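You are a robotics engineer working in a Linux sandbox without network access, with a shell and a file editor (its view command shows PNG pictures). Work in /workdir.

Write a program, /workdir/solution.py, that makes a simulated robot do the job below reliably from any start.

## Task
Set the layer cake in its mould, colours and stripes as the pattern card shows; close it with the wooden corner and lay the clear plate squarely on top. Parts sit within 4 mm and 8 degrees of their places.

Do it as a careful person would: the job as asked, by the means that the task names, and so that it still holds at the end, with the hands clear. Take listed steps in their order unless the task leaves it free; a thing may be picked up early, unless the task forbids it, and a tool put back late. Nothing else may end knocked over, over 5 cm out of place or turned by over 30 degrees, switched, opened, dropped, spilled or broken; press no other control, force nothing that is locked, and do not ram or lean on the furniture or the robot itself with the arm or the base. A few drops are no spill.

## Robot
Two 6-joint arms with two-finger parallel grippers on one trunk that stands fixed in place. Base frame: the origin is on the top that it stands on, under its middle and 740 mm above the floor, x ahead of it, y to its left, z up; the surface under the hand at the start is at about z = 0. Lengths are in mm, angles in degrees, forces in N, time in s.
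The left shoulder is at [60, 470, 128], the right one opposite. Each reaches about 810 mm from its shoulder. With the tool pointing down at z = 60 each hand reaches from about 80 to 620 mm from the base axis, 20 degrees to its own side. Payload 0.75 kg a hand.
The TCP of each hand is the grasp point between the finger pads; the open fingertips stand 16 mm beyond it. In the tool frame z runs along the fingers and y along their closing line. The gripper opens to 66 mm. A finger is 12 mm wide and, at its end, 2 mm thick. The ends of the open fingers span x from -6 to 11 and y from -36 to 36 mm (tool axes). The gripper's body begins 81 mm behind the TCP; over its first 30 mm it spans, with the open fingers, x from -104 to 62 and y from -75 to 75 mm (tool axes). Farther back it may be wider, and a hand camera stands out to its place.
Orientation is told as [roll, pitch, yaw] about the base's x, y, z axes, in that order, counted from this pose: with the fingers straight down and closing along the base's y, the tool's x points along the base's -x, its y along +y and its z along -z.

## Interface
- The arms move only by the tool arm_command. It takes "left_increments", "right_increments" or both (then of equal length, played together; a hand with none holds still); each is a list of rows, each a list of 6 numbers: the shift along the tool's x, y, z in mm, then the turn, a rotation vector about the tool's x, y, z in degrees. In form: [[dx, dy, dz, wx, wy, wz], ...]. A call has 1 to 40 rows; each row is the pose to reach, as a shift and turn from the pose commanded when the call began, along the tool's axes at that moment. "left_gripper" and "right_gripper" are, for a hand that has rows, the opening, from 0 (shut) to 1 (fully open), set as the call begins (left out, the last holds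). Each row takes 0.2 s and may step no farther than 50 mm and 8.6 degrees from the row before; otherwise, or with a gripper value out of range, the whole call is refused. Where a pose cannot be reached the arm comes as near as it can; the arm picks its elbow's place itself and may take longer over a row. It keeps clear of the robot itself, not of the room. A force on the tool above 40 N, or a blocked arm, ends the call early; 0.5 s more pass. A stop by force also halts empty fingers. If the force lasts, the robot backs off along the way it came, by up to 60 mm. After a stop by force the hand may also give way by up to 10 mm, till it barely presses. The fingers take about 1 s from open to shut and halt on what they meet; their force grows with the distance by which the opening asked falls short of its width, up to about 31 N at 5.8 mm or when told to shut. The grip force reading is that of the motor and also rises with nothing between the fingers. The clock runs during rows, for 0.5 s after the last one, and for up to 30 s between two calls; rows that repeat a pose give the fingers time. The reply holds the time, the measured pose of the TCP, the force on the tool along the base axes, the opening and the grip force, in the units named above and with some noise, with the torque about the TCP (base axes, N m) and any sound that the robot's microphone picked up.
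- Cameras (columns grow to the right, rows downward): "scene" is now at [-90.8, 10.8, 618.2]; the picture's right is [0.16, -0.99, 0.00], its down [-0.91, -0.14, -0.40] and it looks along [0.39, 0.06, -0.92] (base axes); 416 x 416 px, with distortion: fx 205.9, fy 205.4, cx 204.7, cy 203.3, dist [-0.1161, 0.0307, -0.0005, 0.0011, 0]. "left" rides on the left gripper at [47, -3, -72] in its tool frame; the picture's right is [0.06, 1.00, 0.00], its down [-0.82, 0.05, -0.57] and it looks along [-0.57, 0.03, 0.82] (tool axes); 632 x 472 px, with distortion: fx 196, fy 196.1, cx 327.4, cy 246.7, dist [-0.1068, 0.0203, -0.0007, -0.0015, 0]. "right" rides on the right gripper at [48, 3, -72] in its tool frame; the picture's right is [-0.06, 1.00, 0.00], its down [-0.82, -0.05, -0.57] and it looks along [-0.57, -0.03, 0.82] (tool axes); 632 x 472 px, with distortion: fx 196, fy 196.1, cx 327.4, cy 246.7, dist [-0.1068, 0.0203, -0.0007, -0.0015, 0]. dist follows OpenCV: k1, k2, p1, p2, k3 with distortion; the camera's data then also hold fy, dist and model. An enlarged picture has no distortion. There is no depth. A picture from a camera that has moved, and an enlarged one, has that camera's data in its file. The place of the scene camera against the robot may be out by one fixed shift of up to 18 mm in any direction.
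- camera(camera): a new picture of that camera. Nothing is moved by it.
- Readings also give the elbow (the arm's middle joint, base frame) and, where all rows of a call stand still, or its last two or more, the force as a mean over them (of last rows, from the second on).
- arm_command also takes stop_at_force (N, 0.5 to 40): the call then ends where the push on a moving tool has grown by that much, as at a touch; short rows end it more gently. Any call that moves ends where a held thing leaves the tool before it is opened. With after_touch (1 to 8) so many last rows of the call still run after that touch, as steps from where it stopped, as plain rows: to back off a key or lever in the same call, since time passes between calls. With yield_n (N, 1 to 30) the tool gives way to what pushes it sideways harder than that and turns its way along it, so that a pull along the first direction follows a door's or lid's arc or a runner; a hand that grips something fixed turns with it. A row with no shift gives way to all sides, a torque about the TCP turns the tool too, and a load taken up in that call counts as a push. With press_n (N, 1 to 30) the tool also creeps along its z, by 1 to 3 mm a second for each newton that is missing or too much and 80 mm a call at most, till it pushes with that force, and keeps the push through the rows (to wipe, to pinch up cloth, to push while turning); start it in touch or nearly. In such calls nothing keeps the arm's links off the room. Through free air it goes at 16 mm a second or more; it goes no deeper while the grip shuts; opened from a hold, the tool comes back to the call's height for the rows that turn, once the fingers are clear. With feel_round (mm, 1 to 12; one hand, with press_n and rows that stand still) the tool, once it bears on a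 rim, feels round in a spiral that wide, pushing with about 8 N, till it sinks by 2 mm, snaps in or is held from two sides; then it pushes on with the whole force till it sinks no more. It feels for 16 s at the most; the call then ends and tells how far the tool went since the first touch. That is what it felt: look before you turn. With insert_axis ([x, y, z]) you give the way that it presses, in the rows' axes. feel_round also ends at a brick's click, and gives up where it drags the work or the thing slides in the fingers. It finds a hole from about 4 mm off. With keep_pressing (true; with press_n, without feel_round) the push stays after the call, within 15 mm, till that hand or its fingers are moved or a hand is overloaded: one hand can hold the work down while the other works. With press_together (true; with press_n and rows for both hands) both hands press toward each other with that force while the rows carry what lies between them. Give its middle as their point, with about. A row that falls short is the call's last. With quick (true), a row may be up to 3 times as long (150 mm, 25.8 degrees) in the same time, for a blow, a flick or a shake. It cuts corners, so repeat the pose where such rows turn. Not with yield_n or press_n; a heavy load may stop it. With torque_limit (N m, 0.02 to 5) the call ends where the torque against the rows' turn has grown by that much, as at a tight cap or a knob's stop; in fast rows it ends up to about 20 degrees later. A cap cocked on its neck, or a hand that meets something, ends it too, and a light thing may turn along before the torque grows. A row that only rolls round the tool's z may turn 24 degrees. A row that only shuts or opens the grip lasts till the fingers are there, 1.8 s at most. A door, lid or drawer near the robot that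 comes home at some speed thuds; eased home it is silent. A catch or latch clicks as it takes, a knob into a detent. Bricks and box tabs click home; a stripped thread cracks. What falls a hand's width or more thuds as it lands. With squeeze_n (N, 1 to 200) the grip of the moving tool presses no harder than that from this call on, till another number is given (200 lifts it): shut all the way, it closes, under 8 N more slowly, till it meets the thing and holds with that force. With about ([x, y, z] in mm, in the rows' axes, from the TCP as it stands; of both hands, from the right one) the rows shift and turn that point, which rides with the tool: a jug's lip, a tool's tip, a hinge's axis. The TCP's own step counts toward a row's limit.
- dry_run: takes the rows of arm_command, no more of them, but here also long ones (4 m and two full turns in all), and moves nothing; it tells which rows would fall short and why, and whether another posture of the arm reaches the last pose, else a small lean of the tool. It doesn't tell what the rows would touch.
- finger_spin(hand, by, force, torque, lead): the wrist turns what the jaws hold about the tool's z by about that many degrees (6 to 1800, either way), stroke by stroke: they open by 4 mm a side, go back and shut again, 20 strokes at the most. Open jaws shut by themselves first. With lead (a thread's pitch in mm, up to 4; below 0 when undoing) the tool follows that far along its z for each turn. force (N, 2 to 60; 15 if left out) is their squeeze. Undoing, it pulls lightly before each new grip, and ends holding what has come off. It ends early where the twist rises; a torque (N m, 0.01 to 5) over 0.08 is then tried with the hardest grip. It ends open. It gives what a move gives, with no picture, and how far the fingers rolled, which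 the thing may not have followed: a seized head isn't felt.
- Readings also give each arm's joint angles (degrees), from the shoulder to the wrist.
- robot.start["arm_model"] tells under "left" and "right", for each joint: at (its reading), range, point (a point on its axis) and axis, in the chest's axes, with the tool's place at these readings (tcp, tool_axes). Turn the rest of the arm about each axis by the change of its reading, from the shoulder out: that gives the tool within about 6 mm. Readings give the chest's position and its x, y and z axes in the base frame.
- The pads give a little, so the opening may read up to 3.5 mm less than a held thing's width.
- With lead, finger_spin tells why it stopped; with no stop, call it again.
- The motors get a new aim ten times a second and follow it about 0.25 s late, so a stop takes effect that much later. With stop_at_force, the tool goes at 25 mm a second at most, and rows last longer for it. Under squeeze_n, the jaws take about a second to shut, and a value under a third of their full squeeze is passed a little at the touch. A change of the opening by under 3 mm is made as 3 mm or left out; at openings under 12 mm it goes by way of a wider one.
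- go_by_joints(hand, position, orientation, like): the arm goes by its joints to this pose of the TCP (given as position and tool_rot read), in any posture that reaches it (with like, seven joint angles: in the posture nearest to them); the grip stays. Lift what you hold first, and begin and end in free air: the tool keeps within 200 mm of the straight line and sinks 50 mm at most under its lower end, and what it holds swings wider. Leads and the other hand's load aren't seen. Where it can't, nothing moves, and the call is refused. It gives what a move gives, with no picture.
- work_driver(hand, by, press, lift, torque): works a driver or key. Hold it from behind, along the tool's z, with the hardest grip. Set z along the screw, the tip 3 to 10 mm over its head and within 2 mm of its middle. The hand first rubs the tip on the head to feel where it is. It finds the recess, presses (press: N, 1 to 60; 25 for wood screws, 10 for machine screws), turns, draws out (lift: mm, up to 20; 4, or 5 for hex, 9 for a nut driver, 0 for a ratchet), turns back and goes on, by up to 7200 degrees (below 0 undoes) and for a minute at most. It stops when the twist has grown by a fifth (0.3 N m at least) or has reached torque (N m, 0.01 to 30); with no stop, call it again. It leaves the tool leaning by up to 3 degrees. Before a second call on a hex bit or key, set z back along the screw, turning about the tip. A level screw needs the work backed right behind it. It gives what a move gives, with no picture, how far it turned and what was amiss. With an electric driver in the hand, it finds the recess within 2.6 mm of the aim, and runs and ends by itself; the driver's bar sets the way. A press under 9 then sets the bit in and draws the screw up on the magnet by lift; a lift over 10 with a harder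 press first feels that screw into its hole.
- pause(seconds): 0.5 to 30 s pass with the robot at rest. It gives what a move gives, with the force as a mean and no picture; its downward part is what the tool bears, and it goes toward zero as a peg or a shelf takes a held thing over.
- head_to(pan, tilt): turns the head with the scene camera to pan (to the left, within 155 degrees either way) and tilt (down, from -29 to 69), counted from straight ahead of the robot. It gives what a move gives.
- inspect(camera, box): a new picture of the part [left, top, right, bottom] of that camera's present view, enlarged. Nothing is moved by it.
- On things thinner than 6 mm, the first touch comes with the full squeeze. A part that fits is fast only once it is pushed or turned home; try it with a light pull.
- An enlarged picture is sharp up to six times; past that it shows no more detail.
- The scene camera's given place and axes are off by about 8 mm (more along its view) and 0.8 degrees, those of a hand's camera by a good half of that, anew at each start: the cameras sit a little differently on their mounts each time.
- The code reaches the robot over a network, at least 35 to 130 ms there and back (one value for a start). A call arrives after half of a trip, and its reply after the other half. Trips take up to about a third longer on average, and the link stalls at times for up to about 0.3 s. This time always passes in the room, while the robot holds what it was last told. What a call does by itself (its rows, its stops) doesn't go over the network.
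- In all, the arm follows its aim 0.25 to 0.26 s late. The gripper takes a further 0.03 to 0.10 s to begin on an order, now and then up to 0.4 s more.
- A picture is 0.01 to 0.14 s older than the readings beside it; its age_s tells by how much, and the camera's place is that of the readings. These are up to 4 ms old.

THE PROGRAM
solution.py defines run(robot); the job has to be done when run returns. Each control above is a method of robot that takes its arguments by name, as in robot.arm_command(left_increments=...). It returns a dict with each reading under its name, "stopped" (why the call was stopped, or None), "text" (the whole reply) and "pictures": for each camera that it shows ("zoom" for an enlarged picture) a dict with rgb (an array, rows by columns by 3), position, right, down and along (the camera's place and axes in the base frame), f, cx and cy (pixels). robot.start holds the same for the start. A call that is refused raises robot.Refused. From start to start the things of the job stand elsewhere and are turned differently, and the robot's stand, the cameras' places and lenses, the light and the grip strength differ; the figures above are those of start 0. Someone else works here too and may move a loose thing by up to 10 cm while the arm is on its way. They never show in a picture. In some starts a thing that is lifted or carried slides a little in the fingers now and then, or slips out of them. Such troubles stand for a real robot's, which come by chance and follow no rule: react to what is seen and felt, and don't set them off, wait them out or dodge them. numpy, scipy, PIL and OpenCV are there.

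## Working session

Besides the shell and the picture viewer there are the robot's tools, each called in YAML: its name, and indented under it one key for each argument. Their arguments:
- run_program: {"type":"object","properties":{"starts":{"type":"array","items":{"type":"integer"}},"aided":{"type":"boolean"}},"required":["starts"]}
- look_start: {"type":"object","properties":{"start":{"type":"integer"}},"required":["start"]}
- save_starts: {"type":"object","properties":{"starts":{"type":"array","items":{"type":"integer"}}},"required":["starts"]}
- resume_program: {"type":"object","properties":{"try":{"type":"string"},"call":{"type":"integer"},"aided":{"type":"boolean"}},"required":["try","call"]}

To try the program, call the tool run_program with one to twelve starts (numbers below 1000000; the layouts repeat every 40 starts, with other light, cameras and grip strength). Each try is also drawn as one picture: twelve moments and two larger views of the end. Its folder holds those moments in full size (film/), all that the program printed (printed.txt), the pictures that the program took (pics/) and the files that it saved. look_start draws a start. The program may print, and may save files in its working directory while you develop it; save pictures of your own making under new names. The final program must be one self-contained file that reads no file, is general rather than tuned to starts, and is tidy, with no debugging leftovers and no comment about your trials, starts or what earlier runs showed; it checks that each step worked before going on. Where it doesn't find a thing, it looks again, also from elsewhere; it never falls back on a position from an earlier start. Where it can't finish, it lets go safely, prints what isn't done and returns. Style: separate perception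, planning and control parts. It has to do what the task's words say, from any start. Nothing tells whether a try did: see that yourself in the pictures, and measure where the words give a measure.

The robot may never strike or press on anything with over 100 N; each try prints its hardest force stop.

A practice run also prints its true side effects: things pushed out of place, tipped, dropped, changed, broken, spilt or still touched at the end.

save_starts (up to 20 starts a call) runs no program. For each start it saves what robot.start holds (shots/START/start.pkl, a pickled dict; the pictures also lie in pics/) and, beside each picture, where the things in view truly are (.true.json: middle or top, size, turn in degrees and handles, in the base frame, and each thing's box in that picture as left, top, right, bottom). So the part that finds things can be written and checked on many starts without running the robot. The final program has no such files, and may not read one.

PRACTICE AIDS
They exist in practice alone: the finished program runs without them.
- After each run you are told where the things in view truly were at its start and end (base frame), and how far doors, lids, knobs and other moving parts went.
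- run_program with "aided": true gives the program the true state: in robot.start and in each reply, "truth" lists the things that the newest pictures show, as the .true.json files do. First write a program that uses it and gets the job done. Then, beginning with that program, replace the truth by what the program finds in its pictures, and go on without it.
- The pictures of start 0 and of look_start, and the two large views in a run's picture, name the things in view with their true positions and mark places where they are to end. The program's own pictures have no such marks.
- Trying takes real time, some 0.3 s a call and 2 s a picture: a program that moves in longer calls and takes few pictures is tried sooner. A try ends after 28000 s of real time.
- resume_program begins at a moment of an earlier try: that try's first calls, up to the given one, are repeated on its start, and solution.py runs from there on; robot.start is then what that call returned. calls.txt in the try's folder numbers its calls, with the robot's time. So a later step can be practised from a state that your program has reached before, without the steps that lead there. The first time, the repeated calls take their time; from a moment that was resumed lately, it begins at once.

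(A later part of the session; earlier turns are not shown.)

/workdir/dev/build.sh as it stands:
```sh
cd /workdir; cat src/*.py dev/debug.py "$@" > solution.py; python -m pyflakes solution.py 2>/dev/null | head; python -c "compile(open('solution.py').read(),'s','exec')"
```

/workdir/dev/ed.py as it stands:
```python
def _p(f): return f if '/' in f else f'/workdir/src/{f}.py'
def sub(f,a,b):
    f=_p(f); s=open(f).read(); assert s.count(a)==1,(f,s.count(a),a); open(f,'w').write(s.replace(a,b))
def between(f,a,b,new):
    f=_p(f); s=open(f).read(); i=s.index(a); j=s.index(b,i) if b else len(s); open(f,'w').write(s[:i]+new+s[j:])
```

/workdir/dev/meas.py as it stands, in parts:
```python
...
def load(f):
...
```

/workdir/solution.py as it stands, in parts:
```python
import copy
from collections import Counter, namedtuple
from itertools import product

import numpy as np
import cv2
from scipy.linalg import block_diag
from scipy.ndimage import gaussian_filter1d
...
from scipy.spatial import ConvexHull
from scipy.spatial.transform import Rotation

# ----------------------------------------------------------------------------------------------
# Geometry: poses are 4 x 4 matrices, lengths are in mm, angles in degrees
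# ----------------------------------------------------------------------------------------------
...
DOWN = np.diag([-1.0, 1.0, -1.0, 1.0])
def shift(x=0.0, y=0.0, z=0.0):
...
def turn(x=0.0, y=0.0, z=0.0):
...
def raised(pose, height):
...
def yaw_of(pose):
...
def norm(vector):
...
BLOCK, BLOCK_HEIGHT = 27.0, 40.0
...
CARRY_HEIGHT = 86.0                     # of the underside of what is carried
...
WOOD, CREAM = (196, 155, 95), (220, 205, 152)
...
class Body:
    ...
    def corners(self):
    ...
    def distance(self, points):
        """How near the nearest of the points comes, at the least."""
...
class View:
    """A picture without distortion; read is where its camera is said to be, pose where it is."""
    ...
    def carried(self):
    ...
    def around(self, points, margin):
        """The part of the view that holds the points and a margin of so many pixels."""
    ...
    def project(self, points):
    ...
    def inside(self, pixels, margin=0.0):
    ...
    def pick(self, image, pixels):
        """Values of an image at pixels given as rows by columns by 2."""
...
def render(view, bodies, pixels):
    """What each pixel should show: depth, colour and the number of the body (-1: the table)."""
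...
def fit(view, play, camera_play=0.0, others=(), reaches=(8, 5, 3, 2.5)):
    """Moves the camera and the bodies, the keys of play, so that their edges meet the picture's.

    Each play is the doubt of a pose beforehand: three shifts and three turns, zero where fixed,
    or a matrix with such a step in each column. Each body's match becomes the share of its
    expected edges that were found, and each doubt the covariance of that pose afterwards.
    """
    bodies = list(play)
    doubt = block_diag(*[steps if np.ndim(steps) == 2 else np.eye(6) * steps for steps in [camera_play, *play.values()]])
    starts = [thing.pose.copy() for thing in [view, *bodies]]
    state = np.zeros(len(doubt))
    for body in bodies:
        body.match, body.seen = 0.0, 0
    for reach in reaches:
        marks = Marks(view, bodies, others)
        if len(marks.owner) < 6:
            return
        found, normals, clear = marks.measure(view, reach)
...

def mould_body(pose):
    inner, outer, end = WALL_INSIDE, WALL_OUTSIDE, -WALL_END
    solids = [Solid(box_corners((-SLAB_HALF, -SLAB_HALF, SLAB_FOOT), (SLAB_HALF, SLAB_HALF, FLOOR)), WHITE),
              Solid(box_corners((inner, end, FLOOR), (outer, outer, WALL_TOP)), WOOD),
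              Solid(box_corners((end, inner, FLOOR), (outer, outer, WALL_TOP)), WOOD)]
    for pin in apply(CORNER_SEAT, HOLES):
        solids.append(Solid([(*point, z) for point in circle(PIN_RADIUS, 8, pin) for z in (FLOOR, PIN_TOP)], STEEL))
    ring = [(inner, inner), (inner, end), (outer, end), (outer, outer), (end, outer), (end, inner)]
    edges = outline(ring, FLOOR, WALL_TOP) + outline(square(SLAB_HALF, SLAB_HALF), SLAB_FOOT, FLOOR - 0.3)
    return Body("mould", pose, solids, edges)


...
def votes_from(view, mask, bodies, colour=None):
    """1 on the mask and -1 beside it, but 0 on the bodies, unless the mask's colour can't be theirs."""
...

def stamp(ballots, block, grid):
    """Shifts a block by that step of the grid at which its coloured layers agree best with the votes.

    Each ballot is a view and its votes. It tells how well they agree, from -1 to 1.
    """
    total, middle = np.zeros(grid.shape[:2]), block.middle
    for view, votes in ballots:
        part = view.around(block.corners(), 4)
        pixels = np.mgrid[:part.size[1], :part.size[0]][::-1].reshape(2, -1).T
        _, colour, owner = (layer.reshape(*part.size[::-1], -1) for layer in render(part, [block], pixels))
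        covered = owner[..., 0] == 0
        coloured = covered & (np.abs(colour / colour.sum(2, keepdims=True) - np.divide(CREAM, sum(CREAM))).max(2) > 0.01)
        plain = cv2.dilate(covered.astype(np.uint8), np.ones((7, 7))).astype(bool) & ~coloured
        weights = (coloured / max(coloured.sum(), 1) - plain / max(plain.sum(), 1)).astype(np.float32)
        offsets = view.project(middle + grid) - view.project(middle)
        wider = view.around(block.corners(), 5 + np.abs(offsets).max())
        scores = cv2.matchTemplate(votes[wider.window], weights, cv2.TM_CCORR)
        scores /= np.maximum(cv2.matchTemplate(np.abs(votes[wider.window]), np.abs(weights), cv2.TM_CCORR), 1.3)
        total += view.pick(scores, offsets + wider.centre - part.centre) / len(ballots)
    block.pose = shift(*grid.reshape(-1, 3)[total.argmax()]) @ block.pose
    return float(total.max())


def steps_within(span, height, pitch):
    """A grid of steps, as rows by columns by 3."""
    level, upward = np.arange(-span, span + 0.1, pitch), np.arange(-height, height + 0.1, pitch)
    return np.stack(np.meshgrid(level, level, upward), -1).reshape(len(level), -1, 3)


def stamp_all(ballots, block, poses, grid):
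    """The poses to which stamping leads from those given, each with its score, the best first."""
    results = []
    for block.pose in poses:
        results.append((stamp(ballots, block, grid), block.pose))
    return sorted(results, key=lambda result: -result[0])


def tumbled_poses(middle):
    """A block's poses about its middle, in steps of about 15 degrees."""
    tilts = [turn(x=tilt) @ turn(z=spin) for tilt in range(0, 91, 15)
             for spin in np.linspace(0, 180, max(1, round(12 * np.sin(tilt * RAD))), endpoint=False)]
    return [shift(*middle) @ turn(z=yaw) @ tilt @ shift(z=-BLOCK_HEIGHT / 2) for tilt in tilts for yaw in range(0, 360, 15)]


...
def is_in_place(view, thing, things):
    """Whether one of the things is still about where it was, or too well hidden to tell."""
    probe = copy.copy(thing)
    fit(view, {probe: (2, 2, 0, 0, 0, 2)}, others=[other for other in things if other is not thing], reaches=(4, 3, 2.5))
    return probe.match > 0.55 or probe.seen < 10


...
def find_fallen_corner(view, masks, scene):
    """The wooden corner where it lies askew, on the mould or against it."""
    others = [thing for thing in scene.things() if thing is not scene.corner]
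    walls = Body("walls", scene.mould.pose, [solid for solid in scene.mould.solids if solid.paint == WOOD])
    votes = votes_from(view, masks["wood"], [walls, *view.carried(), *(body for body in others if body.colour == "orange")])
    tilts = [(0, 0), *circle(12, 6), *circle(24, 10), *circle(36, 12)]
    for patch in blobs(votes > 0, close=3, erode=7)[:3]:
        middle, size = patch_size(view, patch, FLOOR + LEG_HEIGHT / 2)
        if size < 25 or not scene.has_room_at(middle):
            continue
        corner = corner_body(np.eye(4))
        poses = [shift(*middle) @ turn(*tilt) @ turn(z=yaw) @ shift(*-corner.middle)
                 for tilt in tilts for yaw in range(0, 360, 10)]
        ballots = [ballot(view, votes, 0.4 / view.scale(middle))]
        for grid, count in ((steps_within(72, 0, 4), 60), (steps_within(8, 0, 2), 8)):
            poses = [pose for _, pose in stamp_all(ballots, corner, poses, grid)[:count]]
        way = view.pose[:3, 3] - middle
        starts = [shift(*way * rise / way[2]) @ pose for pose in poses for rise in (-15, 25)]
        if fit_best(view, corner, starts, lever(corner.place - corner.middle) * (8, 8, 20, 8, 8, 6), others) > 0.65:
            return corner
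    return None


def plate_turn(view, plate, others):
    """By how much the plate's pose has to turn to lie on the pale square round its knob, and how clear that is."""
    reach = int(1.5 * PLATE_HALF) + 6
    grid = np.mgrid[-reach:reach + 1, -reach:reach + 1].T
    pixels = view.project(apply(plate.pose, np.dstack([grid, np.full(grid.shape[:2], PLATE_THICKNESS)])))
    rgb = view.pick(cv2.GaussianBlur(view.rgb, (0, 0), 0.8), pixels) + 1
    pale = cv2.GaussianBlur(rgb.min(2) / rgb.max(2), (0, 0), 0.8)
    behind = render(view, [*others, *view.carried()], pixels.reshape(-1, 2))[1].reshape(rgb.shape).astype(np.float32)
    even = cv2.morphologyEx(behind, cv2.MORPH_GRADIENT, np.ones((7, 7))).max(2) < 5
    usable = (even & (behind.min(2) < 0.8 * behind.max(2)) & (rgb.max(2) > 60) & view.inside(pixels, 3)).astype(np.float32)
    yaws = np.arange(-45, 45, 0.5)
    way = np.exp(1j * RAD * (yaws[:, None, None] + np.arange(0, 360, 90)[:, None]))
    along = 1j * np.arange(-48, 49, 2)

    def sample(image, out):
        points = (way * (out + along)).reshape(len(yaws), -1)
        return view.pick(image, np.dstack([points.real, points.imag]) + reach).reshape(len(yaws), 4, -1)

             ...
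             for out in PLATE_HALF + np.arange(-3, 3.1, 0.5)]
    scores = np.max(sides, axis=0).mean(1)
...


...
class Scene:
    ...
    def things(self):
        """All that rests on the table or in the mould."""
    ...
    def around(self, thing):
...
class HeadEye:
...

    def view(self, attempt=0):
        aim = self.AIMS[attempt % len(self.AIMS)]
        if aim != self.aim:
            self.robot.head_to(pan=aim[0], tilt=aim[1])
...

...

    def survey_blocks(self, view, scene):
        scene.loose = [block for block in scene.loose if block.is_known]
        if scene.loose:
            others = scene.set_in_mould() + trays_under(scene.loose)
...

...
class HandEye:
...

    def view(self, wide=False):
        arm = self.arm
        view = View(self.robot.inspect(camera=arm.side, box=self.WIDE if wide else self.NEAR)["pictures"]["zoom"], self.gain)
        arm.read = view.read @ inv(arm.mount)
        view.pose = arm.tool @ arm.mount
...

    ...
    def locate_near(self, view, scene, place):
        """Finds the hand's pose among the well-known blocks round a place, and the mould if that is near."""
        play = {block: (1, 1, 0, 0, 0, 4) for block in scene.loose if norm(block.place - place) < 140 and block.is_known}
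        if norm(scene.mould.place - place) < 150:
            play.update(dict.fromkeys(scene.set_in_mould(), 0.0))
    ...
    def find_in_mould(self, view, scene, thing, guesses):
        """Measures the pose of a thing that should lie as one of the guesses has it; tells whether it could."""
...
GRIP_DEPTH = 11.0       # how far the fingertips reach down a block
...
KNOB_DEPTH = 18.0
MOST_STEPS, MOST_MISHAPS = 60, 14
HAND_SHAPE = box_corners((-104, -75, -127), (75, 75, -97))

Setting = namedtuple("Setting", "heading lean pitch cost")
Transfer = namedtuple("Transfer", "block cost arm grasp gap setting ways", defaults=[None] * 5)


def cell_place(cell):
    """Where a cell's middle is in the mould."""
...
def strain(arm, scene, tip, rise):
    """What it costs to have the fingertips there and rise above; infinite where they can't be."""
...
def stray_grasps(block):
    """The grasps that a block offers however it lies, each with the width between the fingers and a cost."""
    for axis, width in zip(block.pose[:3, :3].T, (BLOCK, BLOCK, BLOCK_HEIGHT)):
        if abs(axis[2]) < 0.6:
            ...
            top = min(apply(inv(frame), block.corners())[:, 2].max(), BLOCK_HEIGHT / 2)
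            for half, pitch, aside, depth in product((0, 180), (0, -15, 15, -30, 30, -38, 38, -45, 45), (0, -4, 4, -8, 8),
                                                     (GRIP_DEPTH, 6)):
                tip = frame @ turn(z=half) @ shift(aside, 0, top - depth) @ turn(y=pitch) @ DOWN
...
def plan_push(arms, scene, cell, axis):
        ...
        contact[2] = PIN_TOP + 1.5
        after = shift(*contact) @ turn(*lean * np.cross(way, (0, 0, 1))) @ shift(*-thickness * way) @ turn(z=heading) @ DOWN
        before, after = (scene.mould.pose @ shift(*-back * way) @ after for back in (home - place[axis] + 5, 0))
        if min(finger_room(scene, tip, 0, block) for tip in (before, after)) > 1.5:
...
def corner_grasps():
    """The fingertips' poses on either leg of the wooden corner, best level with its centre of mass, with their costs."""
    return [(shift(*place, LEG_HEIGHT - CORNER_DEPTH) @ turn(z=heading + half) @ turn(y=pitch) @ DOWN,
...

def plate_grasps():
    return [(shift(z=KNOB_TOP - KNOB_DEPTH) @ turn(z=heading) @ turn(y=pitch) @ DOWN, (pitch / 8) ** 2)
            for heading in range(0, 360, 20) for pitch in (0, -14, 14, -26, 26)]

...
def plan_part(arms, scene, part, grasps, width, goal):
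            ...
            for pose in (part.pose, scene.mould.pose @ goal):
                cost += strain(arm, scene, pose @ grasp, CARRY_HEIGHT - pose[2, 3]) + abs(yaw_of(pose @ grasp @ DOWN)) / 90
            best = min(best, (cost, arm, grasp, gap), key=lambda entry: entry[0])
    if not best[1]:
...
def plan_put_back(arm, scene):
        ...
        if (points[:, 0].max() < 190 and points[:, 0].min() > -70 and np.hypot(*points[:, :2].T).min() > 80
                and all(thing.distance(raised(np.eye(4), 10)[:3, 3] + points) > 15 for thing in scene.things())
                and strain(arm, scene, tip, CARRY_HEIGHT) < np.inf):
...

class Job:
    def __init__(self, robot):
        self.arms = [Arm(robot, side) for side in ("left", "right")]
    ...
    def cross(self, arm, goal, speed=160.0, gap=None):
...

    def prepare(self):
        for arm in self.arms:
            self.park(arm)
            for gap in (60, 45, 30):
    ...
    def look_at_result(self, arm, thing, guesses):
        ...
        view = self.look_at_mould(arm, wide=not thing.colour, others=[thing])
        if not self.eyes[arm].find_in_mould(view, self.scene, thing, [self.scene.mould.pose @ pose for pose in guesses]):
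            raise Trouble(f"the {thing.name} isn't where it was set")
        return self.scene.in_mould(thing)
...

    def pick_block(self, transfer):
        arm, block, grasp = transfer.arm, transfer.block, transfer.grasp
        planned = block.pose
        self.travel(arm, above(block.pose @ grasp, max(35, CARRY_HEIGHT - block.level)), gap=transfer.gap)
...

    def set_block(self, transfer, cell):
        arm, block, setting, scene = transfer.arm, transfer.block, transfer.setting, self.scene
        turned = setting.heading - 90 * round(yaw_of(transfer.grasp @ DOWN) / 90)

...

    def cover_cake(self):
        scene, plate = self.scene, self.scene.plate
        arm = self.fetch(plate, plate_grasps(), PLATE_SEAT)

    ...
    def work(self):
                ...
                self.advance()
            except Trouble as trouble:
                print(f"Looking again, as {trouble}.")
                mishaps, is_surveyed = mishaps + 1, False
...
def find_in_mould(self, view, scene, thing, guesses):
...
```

```bash
cd /workdir; cp -r src dev/src_before_tidy; cat > /tmp/tidy.py <<'E'
exec(open('dev/ed.py').read())
sub('10_geometry','''import copy
from collections import Counter, namedtuple
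from itertools import product

import numpy as np
import cv2
''','''"""Sets the layer cake in its mould as the card shows, closes it with the wooden corner and lays the plate on top.

The scene camera reads the card and finds the things. As the arms are soft, each hand's camera then fits the
things' edges to tell where that hand truly is. After each mishap the whole table is looked at anew.
"""

import copy
from collections import Counter, namedtuple
from itertools import product

import cv2
import numpy as np
''')
sub('10_geometry','import Rotation\n\n','import Rotation\n\n\n')
for f,n in (('20_things',1),('30_fit',1),('40_models',1)):
    s=open(_p(f)).read(); open(_p(f),'w').write('\n'*n+s)
sub('30_fit','''    doubt = block_diag(*[steps if np.ndim(steps) == 2 else np.eye(6) * steps for steps in [camera_play, *play.values()]])
''','''    plays = [camera_play, *play.values()]
    doubt = block_diag(*[steps if np.ndim(steps) == 2 else np.eye(6) * steps for steps in plays])
''')
sub('40_models','''def mould_body(pose):
''','''def mould_body(pose):
    """The mould has its origin on the table, under the middle of the cake."""
''')
between('50_survey','def stamp(ballots','def steps_within','''def stamp(ballots, body, grid):
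    """Shifts a body by that step of the grid at which all of it that isn't cream agrees best with the votes.

    Each ballot is a view and its votes. It tells how well they agree, from -1 to 1.
    """
    total, middle = np.zeros(grid.shape[:2]), body.middle
    for view, votes in ballots:
        part = view.around(body.corners(), 4)
        pixels = np.mgrid[:part.size[1], :part.size[0]][::-1].reshape(2, -1).T
        _, colour, owner = (layer.reshape(*part.size[::-1], -1) for layer in render(part, [body], pixels))
        covered, hue = owner[..., 0] == 0, colour / colour.sum(2, keepdims=True)
        coloured = covered & (np.abs(hue - np.divide(CREAM, sum(CREAM))).max(2) > 0.01)
        plain = cv2.dilate(covered.astype(np.uint8), np.ones((7, 7))).astype(bool) & ~coloured
        weights = (coloured / max(coloured.sum(), 1) - plain / max(plain.sum(), 1)).astype(np.float32)
        offsets = view.project(middle + grid) - view.project(middle)
        wider = view.around(body.corners(), 5 + np.abs(offsets).max())
        scores = cv2.matchTemplate(votes[wider.window], weights, cv2.TM_CCORR)
        scores /= np.maximum(cv2.matchTemplate(np.abs(votes[wider.window]), np.abs(weights), cv2.TM_CCORR), 1.3)
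        total += view.pick(scores, offsets + wider.centre - part.centre) / len(ballots)
    body.pose = shift(*grid.reshape(-1, 3)[total.argmax()]) @ body.pose
    return float(total.max())


''')
between('50_survey','def stamp_all(','def tumbled_poses','''def stamp_all(ballots, body, poses, grid):
    """The poses to which stamping leads from those given, each with its score, the best first."""
    results = []
    for pose in poses:
        body.pose = pose
        results.append((stamp(ballots, body, grid), body.pose))
    return sorted(results, key=lambda result: -result[0])


''')
sub('50_survey','''    return [shift(*middle) @ turn(z=yaw) @ tilt @ shift(z=-BLOCK_HEIGHT / 2) for tilt in tilts for yaw in range(0, 360, 15)]''',
'''    return [shift(*middle) @ turn(z=yaw) @ tilt @ shift(z=-BLOCK_HEIGHT / 2)
            for tilt in tilts for yaw in range(0, 360, 15)]''')
sub('50_survey','''    probe = copy.copy(thing)
    fit(view, {probe: (2, 2, 0, 0, 0, 2)}, others=[other for other in things if other is not thing], reaches=(4, 3, 2.5))''',
'''    probe, others = copy.copy(thing), [other for other in things if other is not thing]
    fit(view, {probe: (2, 2, 0, 0, 0, 2)}, others=others, reaches=(4, 3, 2.5))''')
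sub('50_survey','''    votes = votes_from(view, masks["wood"], [walls, *view.carried(), *(body for body in others if body.colour == "orange")])''',
'''    like_wood = [walls, *(body for body in others if body.colour == "orange")]
    votes = votes_from(view, masks["wood"], like_wood + view.carried())''')
sub('50_survey','''    usable = (even & (behind.min(2) < 0.8 * behind.max(2)) & (rgb.max(2) > 60) & view.inside(pixels, 3)).astype(np.float32)''',
'''    vivid = behind.min(2) < 0.8 * behind.max(2)
    usable = (even & vivid & (rgb.max(2) > 60) & view.inside(pixels, 3)).astype(np.float32)''')
sub('55_eyes','''        view = View(self.robot.inspect(camera=arm.side, box=self.WIDE if wide else self.NEAR)["pictures"]["zoom"], self.gain)
''','''        reply = self.robot.inspect(camera=arm.side, box=self.WIDE if wide else self.NEAR)
        view = View(reply["pictures"]["zoom"], self.gain)
''')
sub('55_eyes','''    def view(self, wide=False):
''','''    def view(self, wide=False):
        """A new picture, placed where the hand is believed to be, with the fingers and their load."""
''')
sub('55_eyes','''    def view(self, attempt=0):
''','''    def view(self, attempt=0):
        """A new and sharp picture of the whole table; each attempt is made from another angle."""
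''')
sub('55_eyes','''    def survey_blocks(self, view, scene):
''','''    def survey_blocks(self, view, scene):
        """Keeps the blocks that are still where they were, and looks for the others."""
''')
sub('55_eyes','''        play = {block: (1, 1, 0, 0, 0, 4) for block in scene.loose if norm(block.place - place) < 140 and block.is_known}
''','''        near = [block for block in scene.loose if block.is_known and norm(block.place - place) < 140]
        play = dict.fromkeys(near, (1, 1, 0, 0, 0, 4))
''')
sub('60_plan','''    for axis, width in zip(block.pose[:3, :3].T, (BLOCK, BLOCK, BLOCK_HEIGHT)):''','''    pitches, asides = (0, -15, 15, -30, 30, -38, 38, -45, 45), (0, -4, 4, -8, 8)
    for axis, width in zip(block.pose[:3, :3].T, (BLOCK, BLOCK, BLOCK_HEIGHT)):''')
sub('60_plan','''product((0, 180), (0, -15, 15, -30, 30, -38, 38, -45, 45), (0, -4, 4, -8, 8),
                                                     (GRIP_DEPTH, 6)):''','''product((0, 180), pitches, asides, (GRIP_DEPTH, 6)):''')
sub('60_plan','''        after = shift(*contact) @ turn(*lean * np.cross(way, (0, 0, 1))) @ shift(*-thickness * way) @ turn(z=heading) @ DOWN
''','''        slant = turn(*lean * np.cross(way, (0, 0, 1)))
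        after = shift(*contact) @ slant @ shift(*-thickness * way) @ turn(z=heading) @ DOWN
''')
sub('60_plan','''"""The fingertips' poses on either leg of the wooden corner, best level with its centre of mass, with their costs."""''',
'''"""The fingertips' poses on either leg of the wooden corner; those near its centre of mass cost least."""''')
sub('60_plan','''def plate_grasps():
''','''def plate_grasps():
    """The fingertips' poses on the plate's knob, each with its cost."""
''')
sub('60_plan','''                cost += strain(arm, scene, pose @ grasp, CARRY_HEIGHT - pose[2, 3]) + abs(yaw_of(pose @ grasp @ DOWN)) / 90
''','''                tip = pose @ grasp
                cost += strain(arm, scene, tip, CARRY_HEIGHT - pose[2, 3]) + abs(yaw_of(tip @ DOWN)) / 90
''')
sub('60_plan','thing.distance(raised(np.eye(4), 10)[:3, 3] + points)','thing.distance(points + (0, 0, 10))')
sub('60_plan','MOST_STEPS, MOST_MISHAPS = 60, 14\n','')
sub('80_job','''class Job:
''','''MOST_STEPS, MOST_MISHAPS = 60, 14
MISHAPS = (Trouble, ValueError, IndexError, cv2.error)  # the last three: a picture on which a fit breaks down


class Job:
    """The steps of the job. Each checks its outcome, and raises Trouble if that isn't as planned."""

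''')
sub('80_job','''            except Trouble as trouble:
                print(f"Looking''','''            except MISHAPS as trouble:
                print(f"Looking''')
sub('80_job','''            except Trouble as trouble:
                print(f"The {arm''','''            except MISHAPS as trouble:
                print(f"The {arm''')
sub('80_job','''        if not self.eyes[arm].find_in_mould(view, self.scene, thing, [self.scene.mould.pose @ pose for pose in guesses]):
''','''        poses = [self.scene.mould.pose @ guess for guess in guesses]
        if not self.eyes[arm].find_in_mould(view, self.scene, thing, poses):
''')
sub('80_job','''    def prepare(self):
''','''    def prepare(self):
        """Parks the hands and has each camera measure where its fingers are."""
''')
sub('80_job','''    def pick_block(self, transfer):
''','''    def pick_block(self, transfer):
        """Comes down on a block in three stages, looking before each, and takes it gently."""
''')
sub('80_job','''    def set_block(self, transfer, cell):
''','''    def set_block(self, transfer, cell):
        """Lowers the held block beside its cell, brings it up to its neighbours and lets it go."""
''')
sub('80_job','''    def cover_cake(self):
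''','''    def cover_cake(self):
        """Lays the plate squarely on the cake."""
''')
E
python /tmp/tidy.py; python dev/lint.py; sh dev/build.sh; head -50 solution.py | cut -c1-120; grep -n "^# " solution.py | grep -v -e '-----'
```

```text
once: ['run']
attrs never read set()
no doc: ['__init__', '__init__', '__init__']
"""Sets the layer cake in its mould as the card shows, closes it with the wooden corner and lays the plate on top.

The scene camera reads the card and finds the things. As the arms are soft, each hand's camera then fits the
things' edges to tell where that hand truly is. After each mishap the whole table is looked at anew.
"""

import copy
from collections import Counter, namedtuple
from itertools import product

import cv2
import numpy as np
from scipy.linalg import block_diag
from scipy.ndimage import gaussian_filter1d
from scipy.optimize import linear_sum_assignment
from scipy.spatial import ConvexHull
from scipy.spatial.transform import Rotation


# ----------------------------------------------------------------------------------------------
# Geometry: poses are 4 x 4 matrices, lengths are in mm, angles in degrees
# ----------------------------------------------------------------------------------------------

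RAD = np.pi / 180
DOWN = np.diag([-1.0, 1.0, -1.0, 1.0])


def shift(x=0.0, y=0.0, z=0.0):
    pose = np.eye(4)
    pose[:3, 3] = x, y, z
    return pose


def turn(x=0.0, y=0.0, z=0.0):
    pose = np.eye(4)
    pose[:3, :3] = Rotation.from_rotvec([x, y, z], degrees=True).as_matrix()
    return pose


def flat(x, y, z, yaw):
    return shift(x, y, z) @ turn(z=yaw)


def raised(pose, height):
    return shift(z=height) @ pose


def inv(pose):
    return np.linalg.inv(pose)

21:# Geometry: poses are 4 x 4 matrices, lengths are in mm, angles in degrees
151:# The things of the job. The mould's axes: x toward its back wall, y toward its left wall.
178:# Perception, part 1: shapes, and fitting their edges to a picture
640:# Perception, part 2: finding the things in a picture
1021:# Perception, part 3: the cameras, and what is known of the table
1316:# Planning: which block goes where, in which hand and held how
1664:# Control, part 1: moving a soft arm exactly
1884:# Control, part 2: the steps of the job
2310:# ---- development hooks ----
```

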